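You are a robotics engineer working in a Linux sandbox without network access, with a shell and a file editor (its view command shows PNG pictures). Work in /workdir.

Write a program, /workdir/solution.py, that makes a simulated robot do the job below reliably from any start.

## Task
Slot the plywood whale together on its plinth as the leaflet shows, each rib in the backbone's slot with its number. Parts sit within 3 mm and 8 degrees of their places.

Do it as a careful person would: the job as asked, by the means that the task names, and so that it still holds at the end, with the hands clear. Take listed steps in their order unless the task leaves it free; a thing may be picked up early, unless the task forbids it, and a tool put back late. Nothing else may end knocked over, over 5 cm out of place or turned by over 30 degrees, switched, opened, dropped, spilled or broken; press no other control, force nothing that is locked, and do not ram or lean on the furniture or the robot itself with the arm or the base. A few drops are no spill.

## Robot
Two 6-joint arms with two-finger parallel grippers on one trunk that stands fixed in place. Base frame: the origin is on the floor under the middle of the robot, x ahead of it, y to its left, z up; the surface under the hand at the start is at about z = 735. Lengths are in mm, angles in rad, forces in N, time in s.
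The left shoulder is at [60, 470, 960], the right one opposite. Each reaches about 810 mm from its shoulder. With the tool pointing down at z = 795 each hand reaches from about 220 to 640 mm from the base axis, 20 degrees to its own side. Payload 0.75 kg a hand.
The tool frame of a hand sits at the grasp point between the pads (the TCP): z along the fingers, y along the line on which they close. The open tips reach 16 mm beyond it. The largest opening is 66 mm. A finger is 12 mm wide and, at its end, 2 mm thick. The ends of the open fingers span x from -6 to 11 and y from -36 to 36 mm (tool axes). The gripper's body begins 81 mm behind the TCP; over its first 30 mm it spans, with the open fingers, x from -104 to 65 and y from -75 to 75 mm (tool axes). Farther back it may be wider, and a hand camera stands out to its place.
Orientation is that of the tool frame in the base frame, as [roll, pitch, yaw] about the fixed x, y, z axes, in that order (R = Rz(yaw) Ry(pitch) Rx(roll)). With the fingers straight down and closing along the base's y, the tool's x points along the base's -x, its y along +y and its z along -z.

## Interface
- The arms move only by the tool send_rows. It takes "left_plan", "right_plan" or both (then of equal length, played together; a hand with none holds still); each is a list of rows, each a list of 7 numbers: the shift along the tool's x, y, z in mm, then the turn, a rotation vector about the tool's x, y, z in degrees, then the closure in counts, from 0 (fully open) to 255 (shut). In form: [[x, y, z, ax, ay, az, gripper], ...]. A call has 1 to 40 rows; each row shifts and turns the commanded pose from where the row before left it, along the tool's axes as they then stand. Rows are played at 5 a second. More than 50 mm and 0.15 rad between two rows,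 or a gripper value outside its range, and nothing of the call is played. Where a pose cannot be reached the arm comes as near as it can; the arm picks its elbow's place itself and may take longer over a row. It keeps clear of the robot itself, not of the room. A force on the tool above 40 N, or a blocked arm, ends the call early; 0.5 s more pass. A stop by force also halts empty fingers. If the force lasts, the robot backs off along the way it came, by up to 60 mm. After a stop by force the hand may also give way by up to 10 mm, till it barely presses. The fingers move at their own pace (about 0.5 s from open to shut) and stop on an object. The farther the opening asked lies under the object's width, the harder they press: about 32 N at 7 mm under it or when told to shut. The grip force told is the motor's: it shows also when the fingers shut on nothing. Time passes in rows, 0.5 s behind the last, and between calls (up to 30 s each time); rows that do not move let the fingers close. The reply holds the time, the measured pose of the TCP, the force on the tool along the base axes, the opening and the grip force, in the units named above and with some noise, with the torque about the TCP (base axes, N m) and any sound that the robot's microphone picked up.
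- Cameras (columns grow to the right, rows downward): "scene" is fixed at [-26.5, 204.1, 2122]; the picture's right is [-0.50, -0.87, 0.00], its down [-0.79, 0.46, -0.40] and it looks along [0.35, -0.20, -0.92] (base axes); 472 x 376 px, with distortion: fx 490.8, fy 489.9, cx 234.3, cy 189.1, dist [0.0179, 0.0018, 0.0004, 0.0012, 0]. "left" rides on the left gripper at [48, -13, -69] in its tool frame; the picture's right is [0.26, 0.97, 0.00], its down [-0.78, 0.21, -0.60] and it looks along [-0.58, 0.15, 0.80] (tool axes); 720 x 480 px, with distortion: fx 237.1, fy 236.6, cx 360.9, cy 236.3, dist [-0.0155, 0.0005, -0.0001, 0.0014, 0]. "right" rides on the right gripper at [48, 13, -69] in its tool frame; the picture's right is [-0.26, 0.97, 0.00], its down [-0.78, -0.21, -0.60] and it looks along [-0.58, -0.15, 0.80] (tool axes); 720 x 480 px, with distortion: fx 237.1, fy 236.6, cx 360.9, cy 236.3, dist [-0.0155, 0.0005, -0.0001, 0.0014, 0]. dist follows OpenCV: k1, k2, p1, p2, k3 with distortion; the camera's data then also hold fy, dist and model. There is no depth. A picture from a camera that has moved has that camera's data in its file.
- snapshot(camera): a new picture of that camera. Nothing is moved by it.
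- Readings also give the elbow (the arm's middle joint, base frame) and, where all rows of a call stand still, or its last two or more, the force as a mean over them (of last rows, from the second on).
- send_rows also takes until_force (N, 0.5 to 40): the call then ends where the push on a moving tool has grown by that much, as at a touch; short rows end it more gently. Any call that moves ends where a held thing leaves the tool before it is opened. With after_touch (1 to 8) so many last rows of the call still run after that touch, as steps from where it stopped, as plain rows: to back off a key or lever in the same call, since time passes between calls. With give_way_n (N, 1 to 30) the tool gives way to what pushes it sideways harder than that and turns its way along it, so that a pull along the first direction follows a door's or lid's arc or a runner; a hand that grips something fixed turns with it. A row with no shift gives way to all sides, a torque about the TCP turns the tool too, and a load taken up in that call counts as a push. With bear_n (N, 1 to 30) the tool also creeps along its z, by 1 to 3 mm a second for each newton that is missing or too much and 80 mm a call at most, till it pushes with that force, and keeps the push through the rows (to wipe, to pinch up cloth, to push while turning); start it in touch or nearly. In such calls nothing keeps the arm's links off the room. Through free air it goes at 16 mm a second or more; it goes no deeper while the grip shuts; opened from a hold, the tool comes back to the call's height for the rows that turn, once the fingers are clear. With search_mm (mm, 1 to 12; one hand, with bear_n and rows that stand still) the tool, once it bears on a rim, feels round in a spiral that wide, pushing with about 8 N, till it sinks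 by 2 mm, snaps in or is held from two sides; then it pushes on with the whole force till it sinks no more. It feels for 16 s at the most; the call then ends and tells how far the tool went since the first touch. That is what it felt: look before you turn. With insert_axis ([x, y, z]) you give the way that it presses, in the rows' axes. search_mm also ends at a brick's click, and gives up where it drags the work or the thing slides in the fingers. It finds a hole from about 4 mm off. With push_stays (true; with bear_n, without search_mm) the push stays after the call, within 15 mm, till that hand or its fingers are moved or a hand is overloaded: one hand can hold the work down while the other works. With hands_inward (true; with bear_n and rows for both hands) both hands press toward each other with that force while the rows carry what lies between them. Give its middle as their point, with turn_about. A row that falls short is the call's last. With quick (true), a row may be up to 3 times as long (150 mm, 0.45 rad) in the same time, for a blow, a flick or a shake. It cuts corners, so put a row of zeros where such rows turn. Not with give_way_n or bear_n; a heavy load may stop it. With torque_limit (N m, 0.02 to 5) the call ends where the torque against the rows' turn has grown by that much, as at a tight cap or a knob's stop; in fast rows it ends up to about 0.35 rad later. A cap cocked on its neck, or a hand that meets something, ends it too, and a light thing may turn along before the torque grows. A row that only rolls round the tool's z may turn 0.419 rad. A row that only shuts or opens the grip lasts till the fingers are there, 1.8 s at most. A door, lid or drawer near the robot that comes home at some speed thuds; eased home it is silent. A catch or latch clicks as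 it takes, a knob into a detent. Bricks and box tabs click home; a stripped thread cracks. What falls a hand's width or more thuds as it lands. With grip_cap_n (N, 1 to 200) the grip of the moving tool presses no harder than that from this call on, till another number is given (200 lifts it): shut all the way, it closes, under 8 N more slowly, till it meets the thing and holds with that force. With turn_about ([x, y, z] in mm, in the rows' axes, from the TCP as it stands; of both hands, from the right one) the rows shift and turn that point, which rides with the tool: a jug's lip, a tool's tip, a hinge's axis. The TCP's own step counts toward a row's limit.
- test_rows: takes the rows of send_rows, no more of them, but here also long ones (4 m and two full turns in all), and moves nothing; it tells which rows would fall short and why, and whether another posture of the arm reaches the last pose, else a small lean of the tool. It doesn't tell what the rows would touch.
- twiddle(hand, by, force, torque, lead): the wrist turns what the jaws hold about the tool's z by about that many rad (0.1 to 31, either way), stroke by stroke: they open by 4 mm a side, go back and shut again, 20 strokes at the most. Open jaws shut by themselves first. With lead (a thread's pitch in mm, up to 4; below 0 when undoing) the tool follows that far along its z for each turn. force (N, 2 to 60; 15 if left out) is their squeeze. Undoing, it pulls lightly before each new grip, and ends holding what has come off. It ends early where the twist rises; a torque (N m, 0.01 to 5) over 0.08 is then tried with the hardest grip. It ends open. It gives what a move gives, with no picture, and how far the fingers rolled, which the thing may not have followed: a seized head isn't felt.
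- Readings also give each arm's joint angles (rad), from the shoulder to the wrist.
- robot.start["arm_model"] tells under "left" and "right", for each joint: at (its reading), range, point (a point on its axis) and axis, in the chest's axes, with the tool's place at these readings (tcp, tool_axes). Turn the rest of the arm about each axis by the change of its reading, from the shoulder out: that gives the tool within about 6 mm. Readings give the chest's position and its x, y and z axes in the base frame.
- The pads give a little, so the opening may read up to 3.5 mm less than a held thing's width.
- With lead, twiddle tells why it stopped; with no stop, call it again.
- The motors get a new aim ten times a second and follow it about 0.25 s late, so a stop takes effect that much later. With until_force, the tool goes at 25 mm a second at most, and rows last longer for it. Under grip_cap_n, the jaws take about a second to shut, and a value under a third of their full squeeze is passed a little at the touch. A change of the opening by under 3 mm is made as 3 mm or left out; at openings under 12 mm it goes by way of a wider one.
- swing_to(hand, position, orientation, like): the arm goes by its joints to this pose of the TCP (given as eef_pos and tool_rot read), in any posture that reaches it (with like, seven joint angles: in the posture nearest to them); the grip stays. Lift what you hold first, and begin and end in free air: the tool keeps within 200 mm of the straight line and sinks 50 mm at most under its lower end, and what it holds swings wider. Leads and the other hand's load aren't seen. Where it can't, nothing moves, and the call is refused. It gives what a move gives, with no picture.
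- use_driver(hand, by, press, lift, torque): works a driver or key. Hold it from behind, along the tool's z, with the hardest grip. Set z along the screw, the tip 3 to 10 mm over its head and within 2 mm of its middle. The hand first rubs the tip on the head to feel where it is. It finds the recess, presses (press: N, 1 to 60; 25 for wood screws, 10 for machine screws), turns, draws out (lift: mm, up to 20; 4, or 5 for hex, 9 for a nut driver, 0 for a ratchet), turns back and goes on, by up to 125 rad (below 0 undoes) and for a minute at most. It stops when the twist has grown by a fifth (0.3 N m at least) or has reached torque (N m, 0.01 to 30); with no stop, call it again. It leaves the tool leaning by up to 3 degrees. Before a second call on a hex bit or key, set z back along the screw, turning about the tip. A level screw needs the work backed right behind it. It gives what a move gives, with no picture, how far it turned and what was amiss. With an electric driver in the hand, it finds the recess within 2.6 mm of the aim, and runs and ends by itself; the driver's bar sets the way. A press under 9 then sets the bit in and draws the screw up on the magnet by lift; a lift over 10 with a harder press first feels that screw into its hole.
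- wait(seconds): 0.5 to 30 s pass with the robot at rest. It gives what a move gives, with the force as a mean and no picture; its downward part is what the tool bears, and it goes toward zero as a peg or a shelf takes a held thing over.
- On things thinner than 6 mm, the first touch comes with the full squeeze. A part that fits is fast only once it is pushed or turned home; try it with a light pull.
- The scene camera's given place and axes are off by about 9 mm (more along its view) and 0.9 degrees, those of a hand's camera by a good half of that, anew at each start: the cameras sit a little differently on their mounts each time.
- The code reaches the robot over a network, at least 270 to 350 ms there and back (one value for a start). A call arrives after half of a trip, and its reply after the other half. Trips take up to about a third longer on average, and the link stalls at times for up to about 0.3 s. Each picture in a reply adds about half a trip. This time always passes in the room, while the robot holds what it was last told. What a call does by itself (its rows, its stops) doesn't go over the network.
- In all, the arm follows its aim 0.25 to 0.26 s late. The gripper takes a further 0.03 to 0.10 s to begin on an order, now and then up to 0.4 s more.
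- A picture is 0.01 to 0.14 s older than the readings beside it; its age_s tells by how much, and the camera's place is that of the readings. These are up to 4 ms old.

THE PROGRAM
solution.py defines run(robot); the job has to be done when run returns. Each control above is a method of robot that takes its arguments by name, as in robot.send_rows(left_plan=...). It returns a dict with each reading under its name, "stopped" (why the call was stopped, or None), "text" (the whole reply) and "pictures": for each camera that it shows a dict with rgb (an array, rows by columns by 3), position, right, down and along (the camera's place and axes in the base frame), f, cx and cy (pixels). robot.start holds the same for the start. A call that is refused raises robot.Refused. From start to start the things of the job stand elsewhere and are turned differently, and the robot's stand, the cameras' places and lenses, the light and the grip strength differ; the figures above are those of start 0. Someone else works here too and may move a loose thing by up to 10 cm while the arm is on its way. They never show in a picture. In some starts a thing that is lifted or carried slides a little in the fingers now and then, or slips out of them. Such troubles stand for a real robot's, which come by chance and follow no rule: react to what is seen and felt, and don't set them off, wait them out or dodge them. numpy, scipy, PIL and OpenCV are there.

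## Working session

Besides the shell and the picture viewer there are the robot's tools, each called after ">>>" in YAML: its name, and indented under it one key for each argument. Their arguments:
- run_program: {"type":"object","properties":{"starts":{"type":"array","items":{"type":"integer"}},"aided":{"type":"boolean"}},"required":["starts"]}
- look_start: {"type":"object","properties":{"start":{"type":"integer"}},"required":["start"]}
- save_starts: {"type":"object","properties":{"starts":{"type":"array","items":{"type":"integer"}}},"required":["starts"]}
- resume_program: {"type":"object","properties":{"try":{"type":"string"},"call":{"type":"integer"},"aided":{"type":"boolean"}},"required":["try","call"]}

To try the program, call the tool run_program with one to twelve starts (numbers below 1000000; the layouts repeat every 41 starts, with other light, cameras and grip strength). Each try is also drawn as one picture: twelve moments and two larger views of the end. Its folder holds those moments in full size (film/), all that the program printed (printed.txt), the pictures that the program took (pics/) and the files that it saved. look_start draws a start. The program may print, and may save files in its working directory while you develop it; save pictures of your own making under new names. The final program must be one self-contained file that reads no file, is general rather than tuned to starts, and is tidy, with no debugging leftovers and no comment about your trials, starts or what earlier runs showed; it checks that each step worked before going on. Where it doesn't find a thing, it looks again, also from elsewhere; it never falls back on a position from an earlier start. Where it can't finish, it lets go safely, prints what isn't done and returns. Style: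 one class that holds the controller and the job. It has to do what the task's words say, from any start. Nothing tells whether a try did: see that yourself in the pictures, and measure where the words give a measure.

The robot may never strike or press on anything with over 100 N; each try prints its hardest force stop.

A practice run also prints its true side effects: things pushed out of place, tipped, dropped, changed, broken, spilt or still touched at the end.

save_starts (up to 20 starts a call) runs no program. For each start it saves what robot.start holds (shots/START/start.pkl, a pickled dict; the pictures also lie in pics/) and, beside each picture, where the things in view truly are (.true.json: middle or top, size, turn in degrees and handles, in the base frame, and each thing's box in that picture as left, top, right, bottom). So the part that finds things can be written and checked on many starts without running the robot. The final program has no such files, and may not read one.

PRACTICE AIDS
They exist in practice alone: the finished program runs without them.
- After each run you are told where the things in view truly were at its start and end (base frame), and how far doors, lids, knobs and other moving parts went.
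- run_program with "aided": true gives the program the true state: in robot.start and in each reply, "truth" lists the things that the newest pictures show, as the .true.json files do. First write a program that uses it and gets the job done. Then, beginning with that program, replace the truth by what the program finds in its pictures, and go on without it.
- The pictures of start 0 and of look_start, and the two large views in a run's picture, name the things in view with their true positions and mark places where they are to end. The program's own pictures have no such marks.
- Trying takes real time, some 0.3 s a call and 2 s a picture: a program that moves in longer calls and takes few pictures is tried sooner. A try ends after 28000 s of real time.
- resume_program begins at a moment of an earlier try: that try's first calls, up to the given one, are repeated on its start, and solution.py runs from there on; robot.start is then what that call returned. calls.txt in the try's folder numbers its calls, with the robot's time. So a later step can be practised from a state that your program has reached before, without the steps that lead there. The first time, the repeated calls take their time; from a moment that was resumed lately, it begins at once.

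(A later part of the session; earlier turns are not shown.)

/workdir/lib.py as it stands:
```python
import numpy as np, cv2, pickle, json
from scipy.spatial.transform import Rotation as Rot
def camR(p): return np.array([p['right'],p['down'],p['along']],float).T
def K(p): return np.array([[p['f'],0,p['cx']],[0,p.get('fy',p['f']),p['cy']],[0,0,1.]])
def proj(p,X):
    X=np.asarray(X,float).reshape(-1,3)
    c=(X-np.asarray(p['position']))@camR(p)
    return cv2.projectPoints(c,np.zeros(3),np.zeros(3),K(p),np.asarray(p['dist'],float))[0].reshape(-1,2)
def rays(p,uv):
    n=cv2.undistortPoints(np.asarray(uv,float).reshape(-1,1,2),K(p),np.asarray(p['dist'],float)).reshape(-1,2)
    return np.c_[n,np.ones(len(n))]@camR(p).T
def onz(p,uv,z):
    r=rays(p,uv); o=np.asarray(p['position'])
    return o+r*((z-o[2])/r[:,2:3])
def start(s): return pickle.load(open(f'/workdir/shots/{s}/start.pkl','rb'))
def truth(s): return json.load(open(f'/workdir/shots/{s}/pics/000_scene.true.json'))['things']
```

```bash
cd /workdir; ls runs/003_start0 runs/003_start0/pics | head -60; head -40 runs/003_start0/printed.txt; head -20 runs/003_start0/calls.txt
```

```text
runs/003_start0:
calls.txt
film
film.png
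pics
printed.txt
snap_000_left.pkl
snap_001_left.pkl
snap_002_left.pkl
snap_003_left.pkl
snap_004_left.pkl
snap_005_left.pkl
snap_006_left.pkl
snap_007_left.pkl
snap_008_left.pkl
snap_009_left.pkl
snap_010_left.pkl
snap_011_left.pkl
snap_012_left.pkl
snap_013_left.pkl
snap_014_right.pkl
snap_015_right.pkl
snap_016_right.pkl
snap_017_right.pkl
snap_018_scene.pkl
solution.py

runs/003_start0/pics:
000_left.json
000_left.png
000_right.json
000_right.png
000_scene.json
000_scene.png
002_left.json
002_left.png
004_left.json
004_left.png
007_left.json
007_left.png
009_left.json
009_left.png
011_left.json
011_left.png
014_left.json
014_left.png
016_left.json
016_left.png
018_left.json
018_left.png
021_left.json
021_left.png
023_left.json
023_left.png
027_left.json
027_left.png
029_left.json
029_left.png
031_left.json
031_left.png
left t 1.5 to [ 400   80 1000] err [-0.6 -2.4 -6.7] [0.2 1.1 0.1] F [7.9, -10.7, 1.8] op 65.9 None []
t: 1.5
left_eef_pos: [399.4, 77.6, 993.3]
left_tool_rot: [3.137, 0.33, -3.142]
left_wrist_force: [7.9, -10.7, 1.8]
left_ft_torque: [0.05, 0.15, 0.1]
left_opening: 65.9
left_gripper_force: 0.0
left_joint angles: [0.962, 0.436, 0.0, 1.215, -0.281, 1.311, 1.009]
left_elbow: [164.0, 321.9, 1206.9]
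right_eef_pos: [422.3, -397.1, 977.6]
right_tool_rot: [-3.135, -0.014, -3.138]
right_wrist_force: [-0.1, -0.1, 0.5]
right_ft_torque: [0.06, 0.02, 0.03]
right_opening: 65.9
right_gripper_force: 0.0
right_joint angles: [0.201, 0.077, 0.0, 1.754, -0.005, 1.326, 0.199]
right_elbow: [141.1, -453.9, 1253.8]
left joints allow a turn about the tool's z of: [4.014, -1.92]
chest position: [0.1, 0.1, 959.9]
chest axes: [[1.0, 0.0, 0.0], [0.0, 1.0, 0.0], [0.0, 0.0, 1.0]]
['stopped', 'text', 't', 'left_eef_pos', 'left_tool_rot', 'left_wrist_force', 'left_ft_torque', 'left_opening', 'left_gripper_force', 'left_joint angles', 'left_elbow', 'right_eef_pos', 'right_tool_rot', 'right_wrist_force', 'right_ft_torque', 'right_opening', 'right_gripper_force', 'right_joint angles', 'right_elbow', "left joints allow a turn about the tool's z of", 'chest position', 'chest axes', 'truth', 'pictures']
snap 0 left 
left t 4.1 to [630 100 960] err [-2.1  2.1 -1.1] [-0.4  1.1  0.4] F [-7.9, 8.3, -0.3] op 65.9 None []
snap 1 left 
left t 6.2 to [645  20 960] err [-5.8 25.8  0.8] [-0.4  0.5  0.1] F [-4.5, 4.6, 1.3] op 65.9 None []
snap 2 left 
left t 7.7 to [ 660 -100  960] err [-20.8 145.8   0.3] [-0.4  0.6  0.1] F [-3.4, 4.7, 1.5] op 65.9 None []
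snap 3 left 
left t 9.7 to [ 620 -100  870] err [-22.8 146.4 -18.5] [0.5 1.7 0.3] F [11.1, -12.8, -4.6] op 65.9 None []
snap 4 left 
left t 11.6 to [605   0 870] err [-21.6 145.4 -12.3] [0.  1.3 0.6] F [6.2, -7.2, -4.7] op 65.9 None []
snap 5 left 
left t 13.5 to [590 100 870] err [-21.2 144.4  -9.6] [-0.4  1.2  0.5] F [6.3, -4.9, -4.5] op 65.9 None []
snap 6 left 
left t 15.9 to [450 100 900] err [-19.1 144.5  -5. ] [-0.4  0.  -0.2] F [6.4, -4.7, -2.5] op 65.9 None []
snap 7 left 
left t 18.0 to [440   0 860] err [-23.1 146.9   1.6] [-0.3  0.  -0.2] F [-6.4, 5.2, 0.4] op 65.9 None []
snap 8 left 
left t 19.7 to [440 -80 860] err [-24.1 145.2   1.5] [-0.2  0.3 -0.6] F [-7.1, 8.9, 0.1] op 65.9 None []
1 1.5 s send_rows
2 1.9 s snapshot
3 4.1 s send_rows
4 4.4 s snapshot
5 6.2 s send_rows
6 6.5 s snapshot
7 7.7 s send_rows
8 8.0 s snapshot
9 9.7 s send_rows
10 10.0 s snapshot
11 11.6 s send_rows
12 12.0 s snapshot
13 13.5 s send_rows
14 13.9 s snapshot
15 15.9 s send_rows
16 16.2 s snapshot
17 18.0 s send_rows
18 18.3 s snapshot
19 19.7 s send_rows
20 20.1 s snapshot
```

View /workdir/runs/003_start0/film.png

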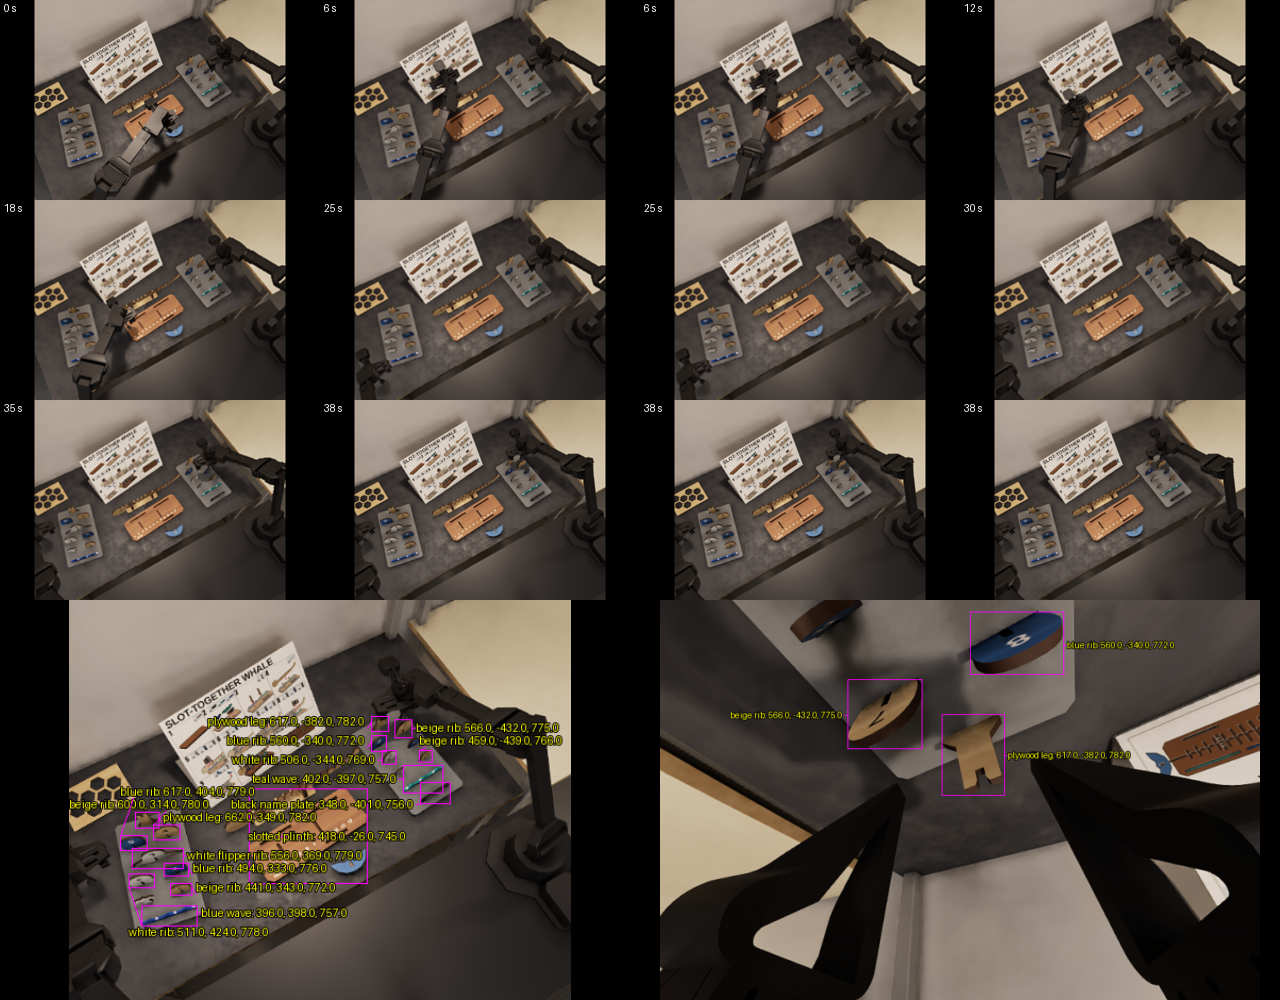

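```bash
cd /workdir; cat >> lib.py <<'E'
import glob,os
def snap(run,n):
    f=glob.glob(f'/workdir/runs/{run:03d}_*/snap_{n:03d}_*.pkl')[0]
    return pickle.load(open(f,'rb'))
def pic(run,n):
    r=snap(run,n); return list(r['pictures'].values())[0]
def save(name,rgb): cv2.imwrite('/workdir/v/'+name+'.png',np.ascontiguousarray(rgb[...,::-1]) if rgb.ndim==3 else rgb)
def tile(ims,cols):
    h=max(i.shape[0] for i in ims);w=max(i.shape[1] for i in ims)
    out=np.zeros((h*((len(ims)+cols-1)//cols),w*cols,3),np.uint8)
    for k,i in enumerate(ims):
        if i.ndim==2: i=np.dstack([i]*3)
        out[k//cols*h:k//cols*h+i.shape[0],k%cols*w:k%cols*w+i.shape[1]]=i
    return out
def rect(p,o,u,v,w,h,res=1.):
    a,b=np.meshgrid(np.arange(w)*res,np.arange(h)*res)
    X=np.asarray(o)+a[...,None]*np.asarray(u)+b[...,None]*np.asarray(v)
    c=(X-np.asarray(p['position']))@camR(p)
    z=np.maximum(c[...,2],1e-3);x=c[...,0]/z;y=c[...,1]/z;r2=np.minimum(x*x+y*y,9);k1,k2,p1,p2,_=p['dist']
    f=1+k1*r2+k2*r2*r2
    U=(x*f+2*p1*x*y+p2*(r2+2*x*x))*p['f']+p['cx'];V=(y*f+p1*(r2+2*y*y)+2*p2*x*y)*p['fy']+p['cy']
    return cv2.remap(p['rgb'],U.astype('f4'),V.astype('f4'),cv2.INTER_CUBIC)
E
cat > mk.py <<'E'
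from lib import *
save('a',tile([pic(3,n)['rgb'][::-1,::-1] for n in(1,3,4,5)],2))
save('b',tile([pic(3,n)['rgb'][::-1,::-1] for n in(8,9,14,15)],2))
E
python3 mk.py
```

```text
(no output)
```

View /workdir/v/a.png

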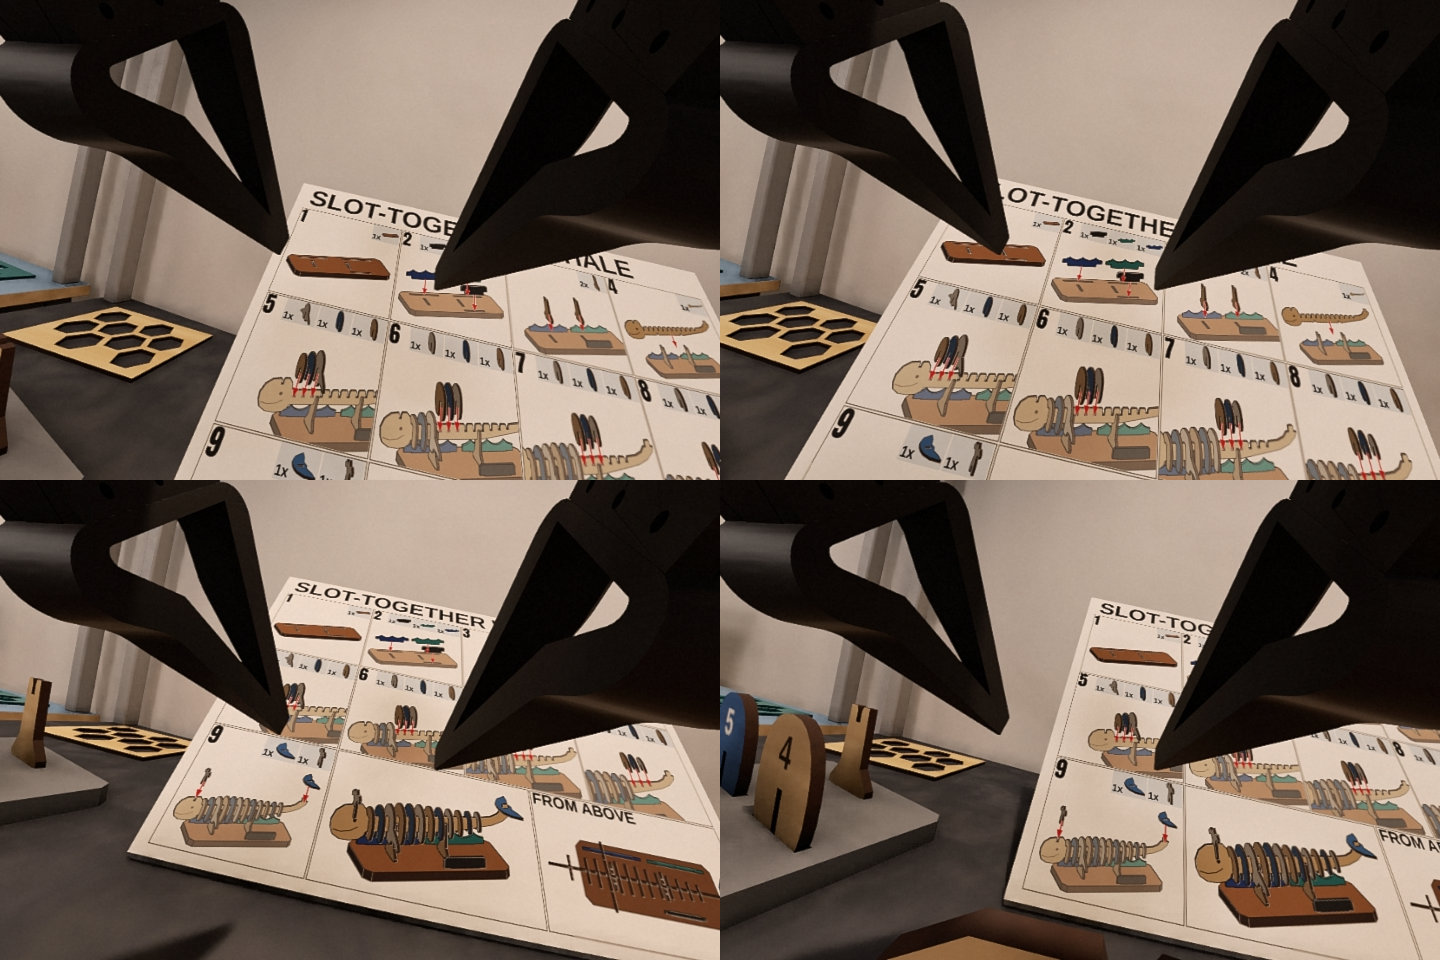

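View /workdir/v/b.png

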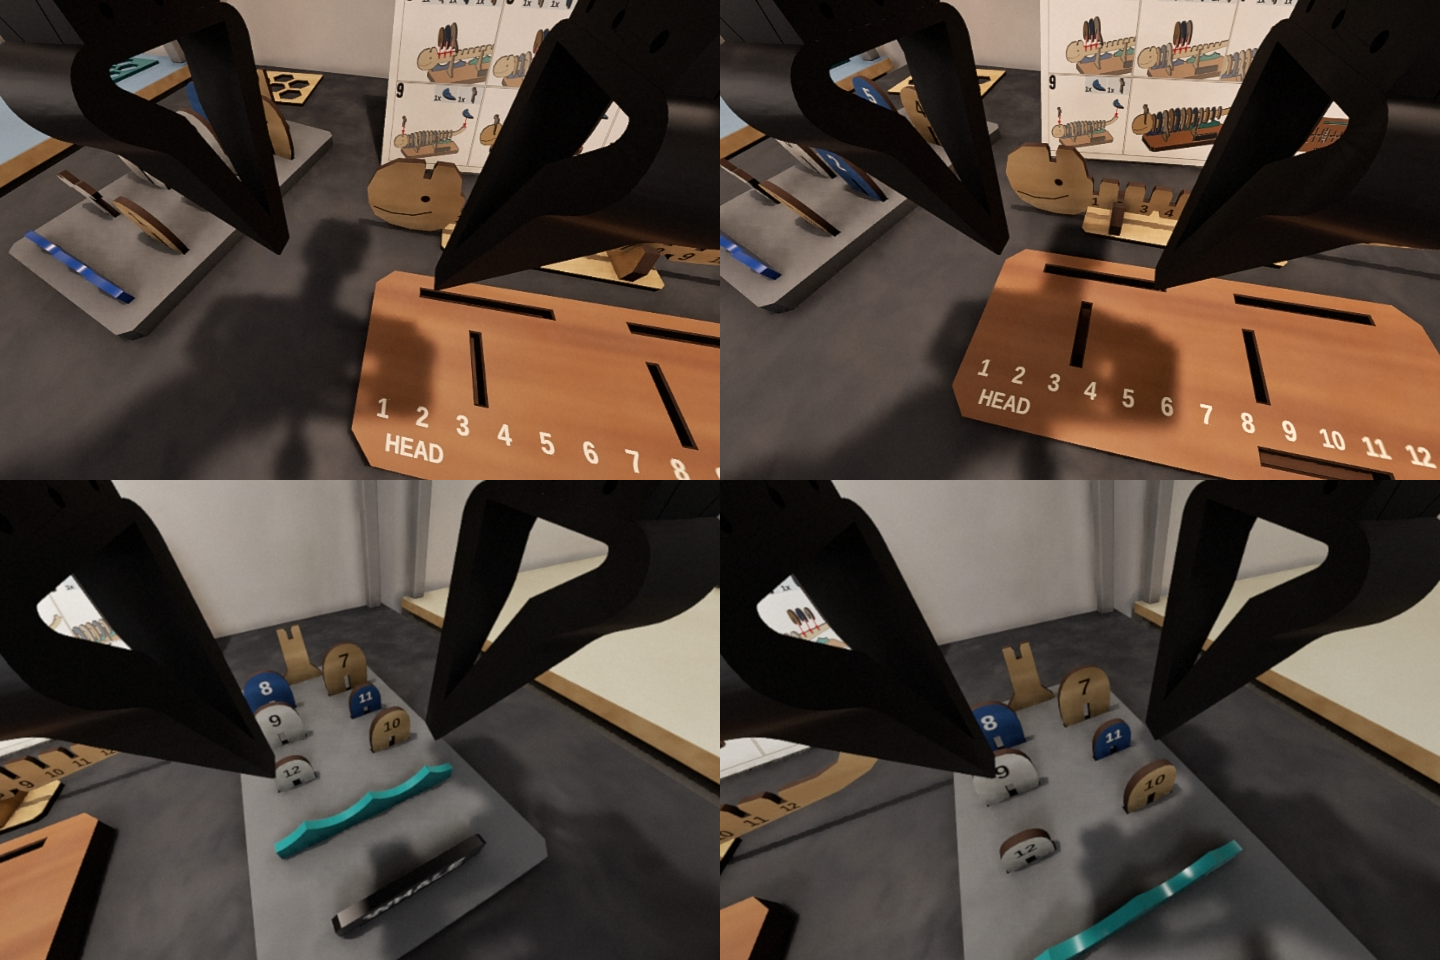

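```bash
cd /workdir; cat > kin.py <<'E'
import numpy as np
from scipy.spatial.transform import Rotation as Rot
def rotm(v):
    v=np.asarray(v,float); a=np.linalg.norm(v)
    if a<1e-12: return np.eye(3)
    k=v/a; Kx=np.array([[0,-k[2],k[1]],[k[2],0,-k[0]],[-k[1],k[0],0]])
    return np.eye(3)+np.sin(a)*Kx+(1-np.cos(a))*Kx@Kx
def rvec(R): return Rot.from_matrix(R).as_rotvec()
class Kin:
    J=[0,1,3,4,5,6]
    def __init__(s,start,h):
        m=start['arm_model'][h]; c=np.array(start['chest position'],float)
        s.q0=np.array(m['at'])[s.J]; s.pt=np.array(m['point'])[s.J]+c
        ax=np.array(m['axis'])[s.J]; s.ax=ax/np.linalg.norm(ax,axis=1)[:,None]
        s.rng=np.array(m['range'])[s.J]; s.p=np.array(m['tcp'])+c
        s.R=Rot.from_matrix(np.array(m['tool_axes']).T).as_matrix()
    def fk(s,q,jac=False):
        R=np.eye(3);t=np.zeros(3);A=[];P=[]
        for a,p,d in zip(s.ax,s.pt,q-s.q0):
            A.append(R@a);P.append(R@p+t)
            r=rotm(a*d); t=t+R@(p-r@p); R=R@r
        x=R@s.p+t
        if not jac: return x,R@s.R
        A=np.array(A);P=np.array(P)
        return x,R@s.R,np.vstack([np.cross(A,x-P).T,A.T]),P
    def ik(s,p,R,q):
        q=np.array(q,float)
        for i in range(60):
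            x,Q,J,_=s.fk(q,True); e=np.r_[p-x,200*rvec(R@Q.T)]
            if np.linalg.norm(e)<1e-3: break
            J[3:]*=200
            d=np.linalg.solve(J.T@J+4*np.eye(6),J.T@e); d*=min(1,.4/max(abs(d).max(),1e-9))
            q=np.clip(q+d,s.rng[:,0],s.rng[:,1])
        return q,np.linalg.norm(e)
E
cat > mk.py <<'E'
from lib import *
from kin import *
from base import orient
np.set_printoptions(precision=3,suppress=True,linewidth=150)
d=start(0)
for n in range(18):
    r=snap(3,n); h='left' if n<14 else 'right'; k=Kin(d,h)
    q=np.array(r[h+'_joint angles'])[k.J]
    x,R=k.fk(q); Q=Rot.from_euler('xyz',r[h+'_tool_rot']).as_matrix()
    p=pic(3,n)
    print(q,x-r[h+'_eef_pos'],np.degrees(rvec(R@Q.T)),Q.T@(p['position']-r[h+'_eef_pos']),Q.T@p['along'])
print(snap(3,3)['text'][:200]); print(snap(3,14)['truth'][:2] if isinstance(snap(3,14)['truth'],list) else snap(3,14)['truth'])
E
python3 mk.py
```

```text
Traceback (most recent call last):
  File "/workdir/mk.py", line 8, in <module>
    q=np.array(r[h+'_joint angles'])[k.J]
               ~^^^^^^^^^^^^^^^^^^^
KeyError: 'left_joint angles'
```

>>> save_starts:
  starts: [41,42,43,44,45,46,47,48,49,50,51,52,53,54,55,56,57,58,59,60]

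```text
shots/41: start.pkl, pics/000_scene.true.json, pics/000_right.true.json, pics/000_left.true.json
shots/42: start.pkl, pics/000_scene.true.json, pics/000_right.true.json, pics/000_left.true.json
shots/43: start.pkl, pics/000_scene.true.json, pics/000_right.true.json, pics/000_left.true.json
shots/44: start.pkl, pics/000_scene.true.json, pics/000_right.true.json, pics/000_left.true.json
shots/45: start.pkl, pics/000_scene.true.json, pics/000_right.true.json, pics/000_left.true.json
shots/46: start.pkl, pics/000_scene.true.json, pics/000_right.true.json, pics/000_left.true.json
shots/47: start.pkl, pics/000_scene.true.json, pics/000_right.true.json, pics/000_left.true.json
shots/48: start.pkl, pics/000_scene.true.json, pics/000_right.true.json, pics/000_left.true.json
shots/49: start.pkl, pics/000_scene.true.json, pics/000_right.true.json, pics/000_left.true.json
shots/50: start.pkl, pics/000_scene.true.json, pics/000_right.true.json, pics/000_left.true.json
shots/51: start.pkl, pics/000_scene.true.json, pics/000_right.true.json, pics/000_left.true.json
shots/52: start.pkl, pics/000_scene.true.json, pics/000_right.true.json, pics/000_left.true.json
shots/53: start.pkl, pics/000_scene.true.json, pics/000_right.true.json, pics/000_left.true.json
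shots/54: start.pkl, pics/000_scene.true.json, pics/000_right.true.json, pics/000_left.true.json
shots/55: start.pkl, pics/000_scene.true.json, pics/000_right.true.json, pics/000_left.true.json
shots/56: start.pkl, pics/000_scene.true.json, pics/000_right.true.json, pics/000_left.true.json
shots/57: start.pkl, pics/000_scene.true.json, pics/000_right.true.json, pics/000_left.true.json
shots/58: start.pkl, pics/000_scene.true.json, pics/000_right.true.json, pics/000_left.true.json
shots/59: start.pkl, pics/000_scene.true.json, pics/000_right.true.json, pics/000_left.true.json
shots/60: start.pkl, pics/000_scene.true.json, pics/000_right.true.json, pics/000_left.true.json
```

```bash
cd /workdir; cat > mk.py <<'E'
from lib import *
r=snap(3,14); print({k:(v if k not in('pictures','truth') else '') for k,v in r.items()}); print(r['truth'][:1], len(r['truth']))
for s in (0,41,1,42):
    d=start(s); print(s,d['left_eef_pos'],d['right_eef_pos'],d['pictures']['scene']['position'],d['pictures']['left']['f'],d['pictures']['left']['cx'],d['pictures']['right']['dist'],[(x['centre'][:2],x['yaw']) for x in truth(s)[:4]])
# rack-relative layout
for s in list(range(8))+[41,42]:
    t=truth(s); out=[]
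    for ref,idx in((3,[1,6,7,8,9,10,11]),(4,[2,5,12,13,14,15])):
        a=np.radians(t[ref]['yaw']+90); R=np.array([[np.cos(a),np.sin(a)],[-np.sin(a),np.cos(a)]])
        out+= [tuple(np.round(R@(np.array(t[i]['centre'][:2])-t[ref]['centre'][:2])).astype(int).tolist())+(int(t[i]['yaw']-t[ref]['yaw']),) for i in idx]
    print(s,out)
E
python3 mk.py
```

```text
{'stopped': None, 'text': 'taken', 'taken': '', 'truth': '', 'pictures': ''}
[{'name': 'slotted plinth', 'centre': [418.0, -26.0, 745.0], 'size': [330.0, 126.0, 20.0], 'yaw': -85.0, 'tilt': 0, 'foot_top_z': [735.0, 755.0]}] 16
0 [287.4, 7.9, 948.0] [422.3, -397.2, 977.7] [ -26.5  204.1 2122. ] 237.1 360.9 [-0.0155  0.0005 -0.0001  0.0014  0.    ] [([418.0, -26.0], -85.0), ([662.0, 349.0], -100.0), ([617.0, -382.0], -86.0), ([396.0, 398.0], -100.0)]
41 [389.4, 622.2, 1043.1] [400.6, -418.2, 1054.3] [ 154.1  154.4 1896.5] 237.1 360.9 [-0.0155  0.0005 -0.0001  0.0014  0.    ] [([418.0, -26.0], -85.0), ([662.0, 349.0], -100.0), ([617.0, -382.0], -86.0), ([396.0, 398.0], -100.0)]
1 [282.7, 58.5, 1054.3] [396.7, -295.9, 1037.0] [ 205.9  236.5 1814.5] 237.1 360.9 [-0.0155  0.0005 -0.0001  0.0014  0.    ] [([493.0, 50.0], -95.0), ([604.0, 437.0], -82.0), ([617.0, -306.0], -82.0), ([337.0, 401.0], -82.0)]
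42 [341.4, 88.2, 1002.5] [341.8, -240.2, 1052.6] [ 244.8  150.  1837.7] 237.1 360.9 [-0.0155  0.0005 -0.0001  0.0014  0.    ] [([493.0, 50.0], -95.0), ([604.0, 437.0], -82.0), ([617.0, -306.0], -82.0), ([337.0, 401.0], -82.0)]
0 [(270, -2, 0), (54, -46, 0), (108, -47, 0), (163, -1, 0), (215, -47, 0), (217, 44, 0), (109, 46, 0), (216, 0, 0), (-54, 0, 0), (161, -46, 0), (162, 46, 0), (107, 46, 0), (54, -46, 0)]
1 [(269, -2, 0), (53, -47, 0), (107, -47, 0), (161, -1, 0), (215, -47, 0), (216, 44, 0), (108, 45, 0), (216, -1, 0), (-54, 1, 0), (161, -47, 0), (162, 45, 0), (108, 45, 0), (53, -46, 0)]
2 [(270, -1, 0), (54, -47, 0), (108, -47, 0), (163, -1, 0), (217, -48, 0), (217, 45, 0), (109, 46, 0), (215, -1, 0), (-54, 0, 0), (161, -48, 0), (162, 45, 0), (108, 45, 0), (53, -46, 0)]
3 [(270, 2, 0), (55, -45, 0), (109, -45, 0), (162, 2, 0), (217, -44, 0), (216, 48, 0), (108, 47, 0), (216, 0, 0), (-54, 0, 0), (162, -47, 0), (162, 46, 0), (108, 46, 0), (54, -46, 0)]
4 [(271, 0, 0), (54, -46, 0), (108, -46, 0), (162, 0, 0), (216, -46, 0), (217, 46, 0), (109, 47, 0), (215, 2, 0), (-54, -1, 0), (162, -45, 0), (161, 47, 0), (107, 47, 0), (54, -45, 0)]
5 [(270, -2, 0), (54, -46, 0), (108, -46, 0), (162, -1, 0), (216, -47, 0), (216, 45, 0), (108, 45, 0), (216, 0, 0), (-54, 0, 0), (162, -46, 0), (162, 46, 0), (108, 46, 0), (54, -46, 0)]
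6 [(270, -2, 0), (54, -46, 0), (108, -47, 0), (162, -1, 0), (216, -48, 0), (216, 45, 0), (109, 46, 0), (216, 0, 0), (-54, 0, 0), (162, -46, 0), (162, 46, 0), (108, 46, 0), (54, -46, 0)]
7 [(270, 1, 0), (54, -46, 0), (108, -46, 0), (162, 1, 0), (216, -45, 0), (216, 46, 0), (109, 47, 0), (215, 1, 0), (-54, 0, 0), (162, -45, 0), (161, 47, 0), (107, 47, 0), (54, -46, 0)]
41 [(270, -2, 0), (54, -46, 0), (108, -47, 0), (163, -1, 0), (215, -47, 0), (217, 44, 0), (109, 46, 0), (216, 0, 0), (-54, 0, 0), (161, -46, 0), (162, 46, 0), (107, 46, 0), (54, -46, 0)]
42 [(269, -2, 0), (53, -47, 0), (108, -46, 0), (161, -1, 0), (215, -47, 0), (215, 44, 0), (107, 45, 0), (216, -1, 0), (-54, 1, 0), (162, -47, 0), (162, 45, 0), (108, 45, 0), (54, -46, 0)]
```

```bash
cd /workdir; cat kin.py > base.py; cat >> base.py <<'E'
import cv2, pickle, time
np.set_printoptions(precision=2,suppress=True,linewidth=170)
DOWN=np.diag([-1.,1,-1])
def orient(yaw=0,pitch=0,roll=0):
    return Rot.from_euler('z',yaw,degrees=True).as_matrix()@Rot.from_euler('y',-pitch,degrees=True).as_matrix()@Rot.from_euler('x',roll,degrees=True).as_matrix()@DOWN
class B:
    def __init__(s,robot):
        s.r=robot; s.last=robot.start; s.n=0
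        s.cmd={h:s.pose(h) for h in('left','right')}; s.g={'left':0,'right':0}
        s.k={h:Kin(robot.start,h) for h in s.cmd}; s.log=[]
    def pose(s,h):
        return np.array(s.last[h+'_eef_pos']),Rot.from_euler('xyz',s.last[h+'_tool_rot']).as_matrix()
    def q(s,h): return np.array(s.last[h+'_joint angles'])[Kin.J]
    def rows(s,h,p,R,g=None,step=40,n=None,frm=None):
        p0,R0=frm or s.cmd[h]; p=np.array(p,float)
        rv=Rot.from_matrix(R0.T@R).as_rotvec()
        n=n or max(1,int(np.ceil(max(np.linalg.norm(p-p0)/step,np.linalg.norm(rv)/0.13))))
        out=[];Rc=R0
        if g is not None: s.g[h]=g
        for i in range(n):
            out.append([*map(float,Rc.T@(p-p0)/n),*map(float,np.degrees(rv/n)),s.g[h]])
            Rc=Rc@Rot.from_rotvec(rv/n).as_matrix()
        return out
    def move(s,h,p,R=None,g=None,step=40,n=None,hold=0,**kw):
        R=s.cmd[h][1] if R is None else R; p=np.array(p,float)
        qc,e=s.k[h].ik(p,R,s.q(h))
        if e>.5 or qc[2]<0.25:
            print('SKIP',h,p,e,qc); return None
        rows=s.rows(h,p,R,g,step,n)+[[0,0,0,0,0,0,s.g[h]]]*hold
        s.last=s.r.send_rows(**{h+'_plan':rows},**kw)
        s.cmd[h]=(p,R)
        q,Q=s.pose(h)
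        s.log.append((h,p,R,qc,s.q(h),q,Q,s.last[h+'_wrist_force']))
        print(h[0],'t',s.last['t'],'to',np.round(p,1),'err',np.round(q-p,1),np.round(np.degrees(Rot.from_matrix(Q@R.T).as_rotvec()),1),'dq',np.round((s.q(h)-qc)*1000).astype(int),'F',s.last[h+'_wrist_force'],'op',s.last[h+'_opening'],s.last['stopped'] or '')
        return s.last
    def snap(s,c,tag=''):
        r=s.r.snapshot(camera=c); d={k:v for k,v in s.last.items() if k!='pictures'}; d.update(r)
        pickle.dump(d,open(f'snap_{s.n:03d}_{c}.pkl','wb')); print('snap',s.n,c,tag); s.n+=1
        return r['pictures'][c]
    def view(s,h,p,R,tag=''):
        if s.move(h,p,R,hold=1): s.snap(h,tag)
    def done(s): pickle.dump(s.log,open('log.pkl','wb'))
E
cat base.py > solution.py; cat >> solution.py <<'E'
def run(robot):
    b=B(robot)
    # start 0: plinth (418,-26), backbone x~540, y 170..-260
    L,R='left','right'
    b.move(L,[400,150,950],orient(0,0))
    b.view(L,[430,60,900],orient(0,0),'plinth')
    b.view(L,[430,60,830],orient(0,-15),'plinth')
    b.view(L,[400,-20,900],orient(-20,0),'plinth')
    b.view(L,[300,-60,860],orient(-10,-10),'fluke')
    b.view(L,[300,-60,800],orient(-10,-15),'fluke')
    b.move(L,[400,60,880],orient(0,25))
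    for y in(150,80,10): b.view(L,[505,y,850],orient(-10,35),'bone')
    for y in(10,80,150): b.view(L,[490,y,815],orient(-10,52),'bone')
    b.move(L,[490,150,930],orient(-10,52))
    b.view(L,[660,110,1010],orient(-15,50),'leaf')
    b.view(L,[680,60,1010],orient(-35,50),'leaf')
    b.view(L,[640,100,900],orient(-15,45),'leaf')
    b.view(L,[645,20,890],orient(-25,45),'leaf')
    b.move(L,[500,200,950],orient(0,20))
    for x in(350,420,490,560,630): b.view(L,[x,430-(x-350)*.17,860],orient(-10,25),'rackL')
    b.view(L,[690,350,870],orient(-10,20),'rackL')
    b.view(L,[560,370,900],orient(-10,0),'rackL')
    b.view(L,[520,380,900],orient(-80,10),'rackL')
    b.view(L,[520,380,900],orient(0,10),'rackL')
    b.view(L,[520,380,880],orient(80,10),'rackL')
    b.move(L,[400,400,950],orient(0,0))
    b.move(R,[400,-200,950],orient(0,0))
    b.view(R,[430,-100,900],orient(0,0),'plinth')
    b.view(R,[430,-100,830],orient(0,-15),'plinth')
    b.move(R,[420,-100,880],orient(0,25))
    for y in(-60,-140,-220): b.view(R,[520,y,850],orient(15,35),'bone')
    for y in(-220,-140,-60): b.view(R,[505,y,815],orient(15,52),'bone')
    b.move(R,[490,-100,930],orient(15,52))
    b.view(R,[700,-100,1010],orient(20,50),'leaf')
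    b.view(R,[700,-160,1010],orient(20,50),'leaf')
    b.view(R,[680,-160,880],orient(20,40),'leaf')
    b.view(R,[660,-70,880],orient(25,40),'leaf')
    b.move(R,[500,-250,950],orient(0,20))
    b.view(R,[320,-410,830],orient(5,40),'rackR')
    for x in(380,450,520,590): b.view(R,[x,-400+(x-350)*.07,850],orient(5,25),'rackR')
    b.view(R,[500,-390,900],orient(5,0),'rackR')
    b.view(R,[470,-390,880],orient(85,10),'rackR')
    b.view(R,[540,-390,900],orient(5,-30),'rackR')
    b.done()
E
```

```text
(no output)
```

>>> run_program:
  starts: [0]

```text
start 0: the program ran to its end; ended at 98 s after 77 calls; force stops 0; side effects: none; picture: runs/005_start0/film.png
truly, at the start (base frame, mm): slotted plinth middle [418.0, -26.0, 745.0], turned -85.0 degrees; plywood leg middle [662.0, 349.0, 782.0], turned -100.0 degrees; plywood leg middle [617.0, -382.0, 782.0], turned -86.0 degrees; blue wave middle [396.0, 398.0, 757.0], turned -100.0 degrees; teal wave middle [402.0, -397.0, 757.0], turned -86.0 degrees; black name plate middle [348.0, -401.0, 756.0], turned -86.0 degrees; beige rib middle [441.0, 343.0, 772.0], turned -100.0 degrees; blue rib middle [494.0, 333.0, 776.0], turned -100.0 degrees; white flipper rib middle [556.0, 369.0, 779.0], turned -100.0 degrees; beige rib middle [600.0, 314.0, 780.0], turned -100.0 degrees; blue rib middle [617.0, 404.0, 779.0], turned -100.0 degrees; white rib middle [511.0, 424.0, 778.0], turned -100.0 degrees; beige rib middle [566.0, -432.0, 775.0], turned -86.0 degrees; blue rib middle [560.0, -340.0, 772.0], turned -86.0 degrees; white rib middle [506.0, -344.0, 769.0], turned -86.0 degrees; beige rib middle [459.0, -439.0, 766.0], turned -86.0 degrees
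truly, at the end (base frame, mm): slotted plinth middle [418.0, -26.0, 745.0], turned -85.0 degrees; plywood leg middle [662.0, 349.0, 782.0], turned -100.0 degrees; plywood leg middle [617.0, -382.0, 782.0], turned -86.0 degrees; blue wave middle [396.0, 398.0, 757.0], turned -100.0 degrees; teal wave middle [402.0, -397.0, 757.0], turned -86.0 degrees; black name plate middle [348.0, -401.0, 756.0], turned -86.0 degrees; beige rib middle [441.0, 343.0, 772.0], turned -100.0 degrees; blue rib middle [494.0, 333.0, 776.0], turned -100.0 degrees; white flipper rib middle [556.0, 369.0, 779.0], turned -100.0 degrees; beige rib middle [600.0, 314.0, 780.0], turned -100.0 degrees; blue rib middle [617.0, 404.0, 779.0], turned -100.0 degrees; white rib middle [511.0, 424.0, 778.0], turned -100.0 degrees; beige rib middle [566.0, -432.0, 775.0], turned -86.0 degrees; blue rib middle [560.0, -340.0, 772.0], turned -86.0 degrees; white rib middle [506.0, -344.0, 769.0], turned -86.0 degrees; beige rib middle [459.0, -439.0, 766.0], turned -86.0 degrees
9.3, -2.2] op 65.9 
r t 70.3 to [520. -60. 850.] err [-0.3 -5.2 -1.6] [-0.9  0.2 -0.4] dq [-2 -2  9 -9 10  5] F [-6.3, -7.0, 2.5] op 65.9 
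snap 23 right bone
r t 72.3 to [ 520. -140.  850.] err [  1.2  -3.  -12.4] [-1.1  0.8 -0.5] dq [ -1  29 -13 -10  11  10] F [8.3, 8.5, -3.5] op 65.9 
snap 24 right bone
r t 74.2 to [ 520. -220.  850.] err [ 1.4 -2.7 -9.9] [-0.9  0.7 -0.4] dq [ -3  25 -10 -20   8  17] F [7.4, 4.5, -4.2] op 65.9 
snap 25 right bone
r t 76.7 to [ 505. -220.  815.] err [ 4.1 -0.3  4.4] [ 0.1 -0.3 -0. ] dq [ -6  -4 -10   9  -7 -16] F [1.7, 0.4, 2.4] op 65.9 
snap 26 right bone
r t 78.8 to [ 505. -140.  815.] err [-0.7 -1.5 -1.2] [-0.4 -0.   0.2] dq [-1  0  4 -2  1 -4] F [-4.3, -4.0, 3.7] op 65.9 
snap 27 right bone
r t 80.7 to [505. -60. 815.] err [ 0.1 -1.5 -1.3] [-0.5 -0.1  0.2] dq [-1  1  2 -5  0 -3] F [-4.9, -6.7, 2.5] op 65.9 
snap 28 right bone
r t 82.8 to [ 490. -100.  930.] err [  1.6   1.5 -10.5] [-1.   0.1  0.2] dq [  1  28 -11 -16   3   7] F [5.0, 5.4, -3.2] op 65.9 
SKIP right [ 700. -100. 1010.] 10.885194837240503 [ 0.57  0.94  0.47 -0.21  0.88  0.27]
r t 85.1 to [ 700. -160. 1010.] err [ 1.  -1.5 -1.8] [-0.6  0.4 -0.2] dq [ -1  12 -23  -4  21  -2] F [-15.8, -7.5, -3.0] op 65.9 
snap 29 right leaf
r t 87.4 to [ 680. -160.  880.] err [ 3.  -0.1  4.8] [-0.1 -0.3 -0. ] dq [ -1   7 -26  -2  16  -4] F [2.6, 0.8, 3.7] op 65.9 
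snap 30 right leaf
r t 89.5 to [660. -70. 880.] err [1.7 1.6 4.7] [-0.2 -0.5  0.1] dq [  2  20 -52  -6  28  -3] F [-0.6, -0.4, 2.6] op 65.9 
snap 31 right leaf
r t 92.3 to [ 500. -250.  950.] err [ 2.1  0.2 -7.5] [-0.6  0.1  0.3] dq [  0  18  -1  -8 -10  -1] F [8.3, 4.1, -1.1] op 65.9 
r t 95.1 to [ 320. -410.  830.] err [4.6 2.5 3.7] [ 0.3 -0.7  0.3] dq [  1  -5 -11  -6  -4   3] F [0.8, 0.5, 4.5] op 65.9 
snap 32 right rackR
SKIP right [ 380.  -397.9  850. ] 43.174299908767345 [ 0.27 -0.03  2.48 -3.05 -0.25  3.05]
SKIP right [ 450. -393.  850.] 35.120175870775185 [ 0.22  0.15  2.22 -3.05 -0.32  3.05]
SKIP right [ 520.  -388.1  850. ] 31.340737193995942 [ 0.2   0.33  1.94 -3.05 -0.43  3.05]
SKIP right [ 590.  -383.2  850. ] 30.252119205180026 [ 0.18  0.51  1.63 -3.05 -0.56  3.05]
SKIP right [ 500. -390.  900.] 36.929069926725205 [ 0.18  0.39  1.57 -3.05 -1.17  3.05]
r t 96.9 to [ 470. -390.  880.] err [-131.8  -16.2  -45.7] [ 19.6 -20.  -67.6] dq [ 130 -402  987  -74 1197 1299] F [-2.8, 0.8, -1.6] op 65.9 
snap 33 right rackR
SKIP right [ 540. -390.  900.] 109.73302553459857 [ 0.16  1.05  0.42 -3.05 -1.83  3.05]
```

```bash
cd /workdir; ls runs; cat runs/*start0/printed.txt | tail -n 100 | cut -c1-170 | paste -s -d'\n' | grep -v '^snap' | tail -52
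```

```text
002_start1
003_start0
005_start0
l t 5.5 to [430.  60. 830.] err [-0.8 -0.9  2.9] [-0.2  0.   0.1] dq [ 2 -5  3  2  1  3] F [-11.2, 9.7, 0.2] op 65.9 
SKIP left [400. -20. 900.] 16.898024674295208 [0.96 1.11 0.27 0.   1.77 0.61]
SKIP left [300. -60. 860.] 4.150488292120703 [1.1  1.22 0.03 0.15 2.02 0.98]
SKIP left [300. -60. 800.] 109.97046824905037 [1.08 1.22 0.06 0.21 1.85 0.94]
l t 8.2 to [400.  60. 880.] err [-1.  -0.2 -8. ] [ 0.7  0.8 -0. ] dq [ 0 19 -7  7  4 -5] F [6.4, -9.1, -2.5] op 65.9 
l t 10.0 to [505. 150. 850.] err [-0.3 -0.1 -5.1] [-0.3  0.9  0.5] dq [-2 13 -6 21  0 -7] F [3.2, -2.8, -2.3] op 65.9 
l t 11.9 to [505.  80. 850.] err [-3.4 -0.2  2.3] [-0.3  0.3 -0.1] dq [  1 -11  10   9  -2  -3] F [-6.2, 7.2, 1.5] op 65.9 
l t 14.0 to [505.  10. 850.] err [-2.8 -1.3  2. ] [-0.3  0.3 -0. ] dq [ 5 -6  4  6  1  0] F [-7.4, 10.1, 0.3] op 65.9 
l t 16.2 to [490.  10. 815.] err [ 1.9 -2.2  3.7] [-0.5 -0.   0.1] dq [ -1  -1 -11  11   0 -10] F [1.4, -3.6, 0.9] op 65.9 
l t 18.1 to [490.  80. 815.] err [-1.2  1.  -9. ] [0.4 0.7 0.3] dq [ 0 18 -7 13  1 -6] F [4.8, -7.9, -5.8] op 65.9 
l t 20.0 to [490. 150. 815.] err [-1.2 -0.7 -6.3] [0.1 0.7 0.2] dq [ 2 16 -8 15 -2 -6] F [5.3, -6.1, -4.5] op 65.9 
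l t 22.0 to [490. 150. 930.] err [ -3.1  -0.5 -12.3] [ 0.7  1.1 -0.4] dq [ 2 18  7 -2 -7  7] F [0.3, 0.8, -4.5] op 65.9 
l t 24.0 to [ 660.  110. 1010.] err [-1.5  1.1 -1.5] [-0.6  0.4  0.1] dq [-3 -8 20  7 -9  6] F [-11.6, 8.3, -2.3] op 65.9 
SKIP left [ 680.   60. 1010.] 12.735911013546659 [ 0.58  0.96  0.43  0.03  0.87 -0.04]
l t 26.2 to [640. 100. 900.] err [0.3 0.4 4.8] [-0.7 -0.   0.4] dq [-3 -7  0  8 -2  5] F [2.3, -1.7, 3.2] op 65.9 
l t 28.4 to [645.  20. 890.] err [-0.7 -0.8  1. ] [-0.2  0.3  0.3] dq [  2  18 -39   7  24  -1] F [-3.8, 4.0, 2.8] op 65.9 
l t 31.0 to [500. 200. 950.] err [ 0.8 -2.2 -5.9] [-0.2  0.7 -0.1] dq [-2 16 -8 12 -1 -6] F [8.7, -6.4, -0.1] op 65.9 
l t 33.7 to [350. 430. 860.] err [-0.1 -2.9 -1. ] [-1.1  0.4  0.3] dq [ -3   7  -4  58   2 -45] F [6.4, 0.4, -3.0] op 65.9 
l t 35.6 to [420.  418.1 860. ] err [-3.7 -1.3 -1.2] [-1.1  0.2  0.3] dq [ -3  -4  13  51  -6 -39] F [-6.2, 1.4, 0.0] op 65.9 
l t 37.5 to [490.  406.2 860. ] err [-4.6 -2.4 -1.4] [-1.   0.1  0.2] dq [  0  -6  17  38 -10 -23] F [-5.5, 0.6, 0.9] op 65.9 
l t 39.5 to [560.  394.3 860. ] err [-5.  -1.6 -2.3] [-1.   0.4  0.2] dq [ -3  -7  20  30 -10 -17] F [-8.7, 1.4, 0.2] op 65.9 
l t 41.4 to [630.  382.4 860. ] err [-3.8 -1.7 -1.9] [-1.   0.4  0.3] dq [-2 -5 16 25 -5 -8] F [-10.0, 2.3, -0.4] op 65.9 
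l t 43.4 to [690. 350. 870.] err [-2.2 -3.6 -2.7] [-1.   0.6 -0.1] dq [ 0  1  7 22 -2 -7] F [-15.7, 3.6, -0.2] op 65.9 
l t 45.7 to [560. 370. 900.] err [  0.1  -0.7 -12.1] [-0.9  1.1  0. ] dq [ -6  25  -1  19  -8 -10] F [11.1, -2.0, -1.3] op 65.9 
l t 49.2 to [520. 380. 900.] err [-1.4 -2.2 -9.5] [-0.8  1.3  0.2] dq [-3 22  1 19 -2 -7] F [9.5, -0.8, -1.3] op 65.9 
l t 52.9 to [520. 380. 900.] err [-1.4 -1.8 -9.3] [-1.2  1.4 -0.3] dq [ -8  21  -1  31  -1 -27] F [6.3, -1.2, -2.1] op 65.9 
l t 56.7 to [520. 380. 880.] err [-2.3 -1.4 -0.9] [-1.   0.4  0.1] dq [ -3  -6   9  19  -4 -11] F [-8.5, 2.0, 0.1] op 65.9 
l t 60.2 to [400. 400. 950.] err [ 1.7 -2.1 -3.5] [-1.   0.4 -0.1] dq [ -6  12  -4  21  -6 -15] F [6.4, -2.1, -0.6] op 65.9 
r t 62.2 to [ 400. -200.  950.] err [-1.  -1.2  0. ] [-0.2  0.1 -0. ] dq [ 1 -2  3 -3  3  0] F [-5.9, -5.2, -1.3] op 65.9 
r t 63.9 to [ 430. -100.  900.] err [ 0.1 -1.9  0. ] [-0.4 -0.   0.2] dq [-1  0  1 -4  4 -4] F [-8.5, -9.1, -1.0] op 65.9 
r t 66.0 to [ 430. -100.  830.] err [ 1.4 -2.9 -0.3] [-0.9 -0.3  0.1] dq [ -1   4  -6 -15   8   2] F [-9.3, -9.1, -0.2] op 65.9 
r t 68.7 to [ 420. -100.  880.] err [  1.8  -2.1 -10.9] [-1.2  0.6 -0.3] dq [ -4  29 -11  -4   5   1] F [5.8, 9.3, -2.2] op 65.9 
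r t 70.3 to [520. -60. 850.] err [-0.3 -5.2 -1.6] [-0.9  0.2 -0.4] dq [-2 -2  9 -9 10  5] F [-6.3, -7.0, 2.5] op 65.9 
r t 72.3 to [ 520. -140.  850.] err [  1.2  -3.  -12.4] [-1.1  0.8 -0.5] dq [ -1  29 -13 -10  11  10] F [8.3, 8.5, -3.5] op 65.9 
r t 74.2 to [ 520. -220.  850.] err [ 1.4 -2.7 -9.9] [-0.9  0.7 -0.4] dq [ -3  25 -10 -20   8  17] F [7.4, 4.5, -4.2] op 65.9 
r t 76.7 to [ 505. -220.  815.] err [ 4.1 -0.3  4.4] [ 0.1 -0.3 -0. ] dq [ -6  -4 -10   9  -7 -16] F [1.7, 0.4, 2.4] op 65.9 
r t 78.8 to [ 505. -140.  815.] err [-0.7 -1.5 -1.2] [-0.4 -0.   0.2] dq [-1  0  4 -2  1 -4] F [-4.3, -4.0, 3.7] op 65.9 
r t 80.7 to [505. -60. 815.] err [ 0.1 -1.5 -1.3] [-0.5 -0.1  0.2] dq [-1  1  2 -5  0 -3] F [-4.9, -6.7, 2.5] op 65.9 
r t 82.8 to [ 490. -100.  930.] err [  1.6   1.5 -10.5] [-1.   0.1  0.2] dq [  1  28 -11 -16   3   7] F [5.0, 5.4, -3.2] op 65.9 
SKIP right [ 700. -100. 1010.] 10.885194837240503 [ 0.57  0.94  0.47 -0.21  0.88  0.27]
r t 85.1 to [ 700. -160. 1010.] err [ 1.  -1.5 -1.8] [-0.6  0.4 -0.2] dq [ -1  12 -23  -4  21  -2] F [-15.8, -7.5, -3.0] op 65.9 
r t 87.4 to [ 680. -160.  880.] err [ 3.  -0.1  4.8] [-0.1 -0.3 -0. ] dq [ -1   7 -26  -2  16  -4] F [2.6, 0.8, 3.7] op 65.9 
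r t 89.5 to [660. -70. 880.] err [1.7 1.6 4.7] [-0.2 -0.5  0.1] dq [  2  20 -52  -6  28  -3] F [-0.6, -0.4, 2.6] op 65.9 
r t 92.3 to [ 500. -250.  950.] err [ 2.1  0.2 -7.5] [-0.6  0.1  0.3] dq [  0  18  -1  -8 -10  -1] F [8.3, 4.1, -1.1] op 65.9 
r t 95.1 to [ 320. -410.  830.] err [4.6 2.5 3.7] [ 0.3 -0.7  0.3] dq [  1  -5 -11  -6  -4   3] F [0.8, 0.5, 4.5] op 65.9 
SKIP right [ 380.  -397.9  850. ] 43.174299908767345 [ 0.27 -0.03  2.48 -3.05 -0.25  3.05]
SKIP right [ 450. -393.  850.] 35.120175870775185 [ 0.22  0.15  2.22 -3.05 -0.32  3.05]
SKIP right [ 520.  -388.1  850. ] 31.340737193995942 [ 0.2   0.33  1.94 -3.05 -0.43  3.05]
SKIP right [ 590.  -383.2  850. ] 30.252119205180026 [ 0.18  0.51  1.63 -3.05 -0.56  3.05]
SKIP right [ 500. -390.  900.] 36.929069926725205 [ 0.18  0.39  1.57 -3.05 -1.17  3.05]
r t 96.9 to [ 470. -390.  880.] err [-131.8  -16.2  -45.7] [ 19.6 -20.  -67.6] dq [ 130 -402  987  -74 1197 1299] F [-2.8, 0.8, -1.6] op 65.9 
SKIP right [ 540. -390.  900.] 109.73302553459857 [ 0.16  1.05  0.42 -3.05 -1.83  3.05]
```

```bash
cd /workdir; grep snap runs/005_start0/printed.txt | paste -s -d' '; cat > mk.py <<'E'
from lib import *
f=lambda n: pic(5,n)['rgb'][::-1,::-1]
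save('a',tile([f(n) for n in(6,7,5,26,27,28)],2))
save('b',tile([f(n) for n in(9,10,29,30)],2))
save('c',tile([f(n) for n in(11,12,13,14,15,19)],2))
E
python3 mk.py
```

```text
snap 0 left plinth snap 1 left plinth snap 2 left bone snap 3 left bone snap 4 left bone snap 5 left bone snap 6 left bone snap 7 left bone snap 8 left leaf snap 9 left leaf snap 10 left leaf snap 11 left rackL snap 12 left rackL snap 13 left rackL snap 14 left rackL snap 15 left rackL snap 16 left rackL snap 17 left rackL snap 18 left rackL snap 19 left rackL snap 20 left rackL snap 21 right plinth snap 22 right plinth snap 23 right bone snap 24 right bone snap 25 right bone snap 26 right bone snap 27 right bone snap 28 right bone snap 29 right leaf snap 30 right leaf snap 31 right leaf snap 32 right rackR snap 33 right rackR
```

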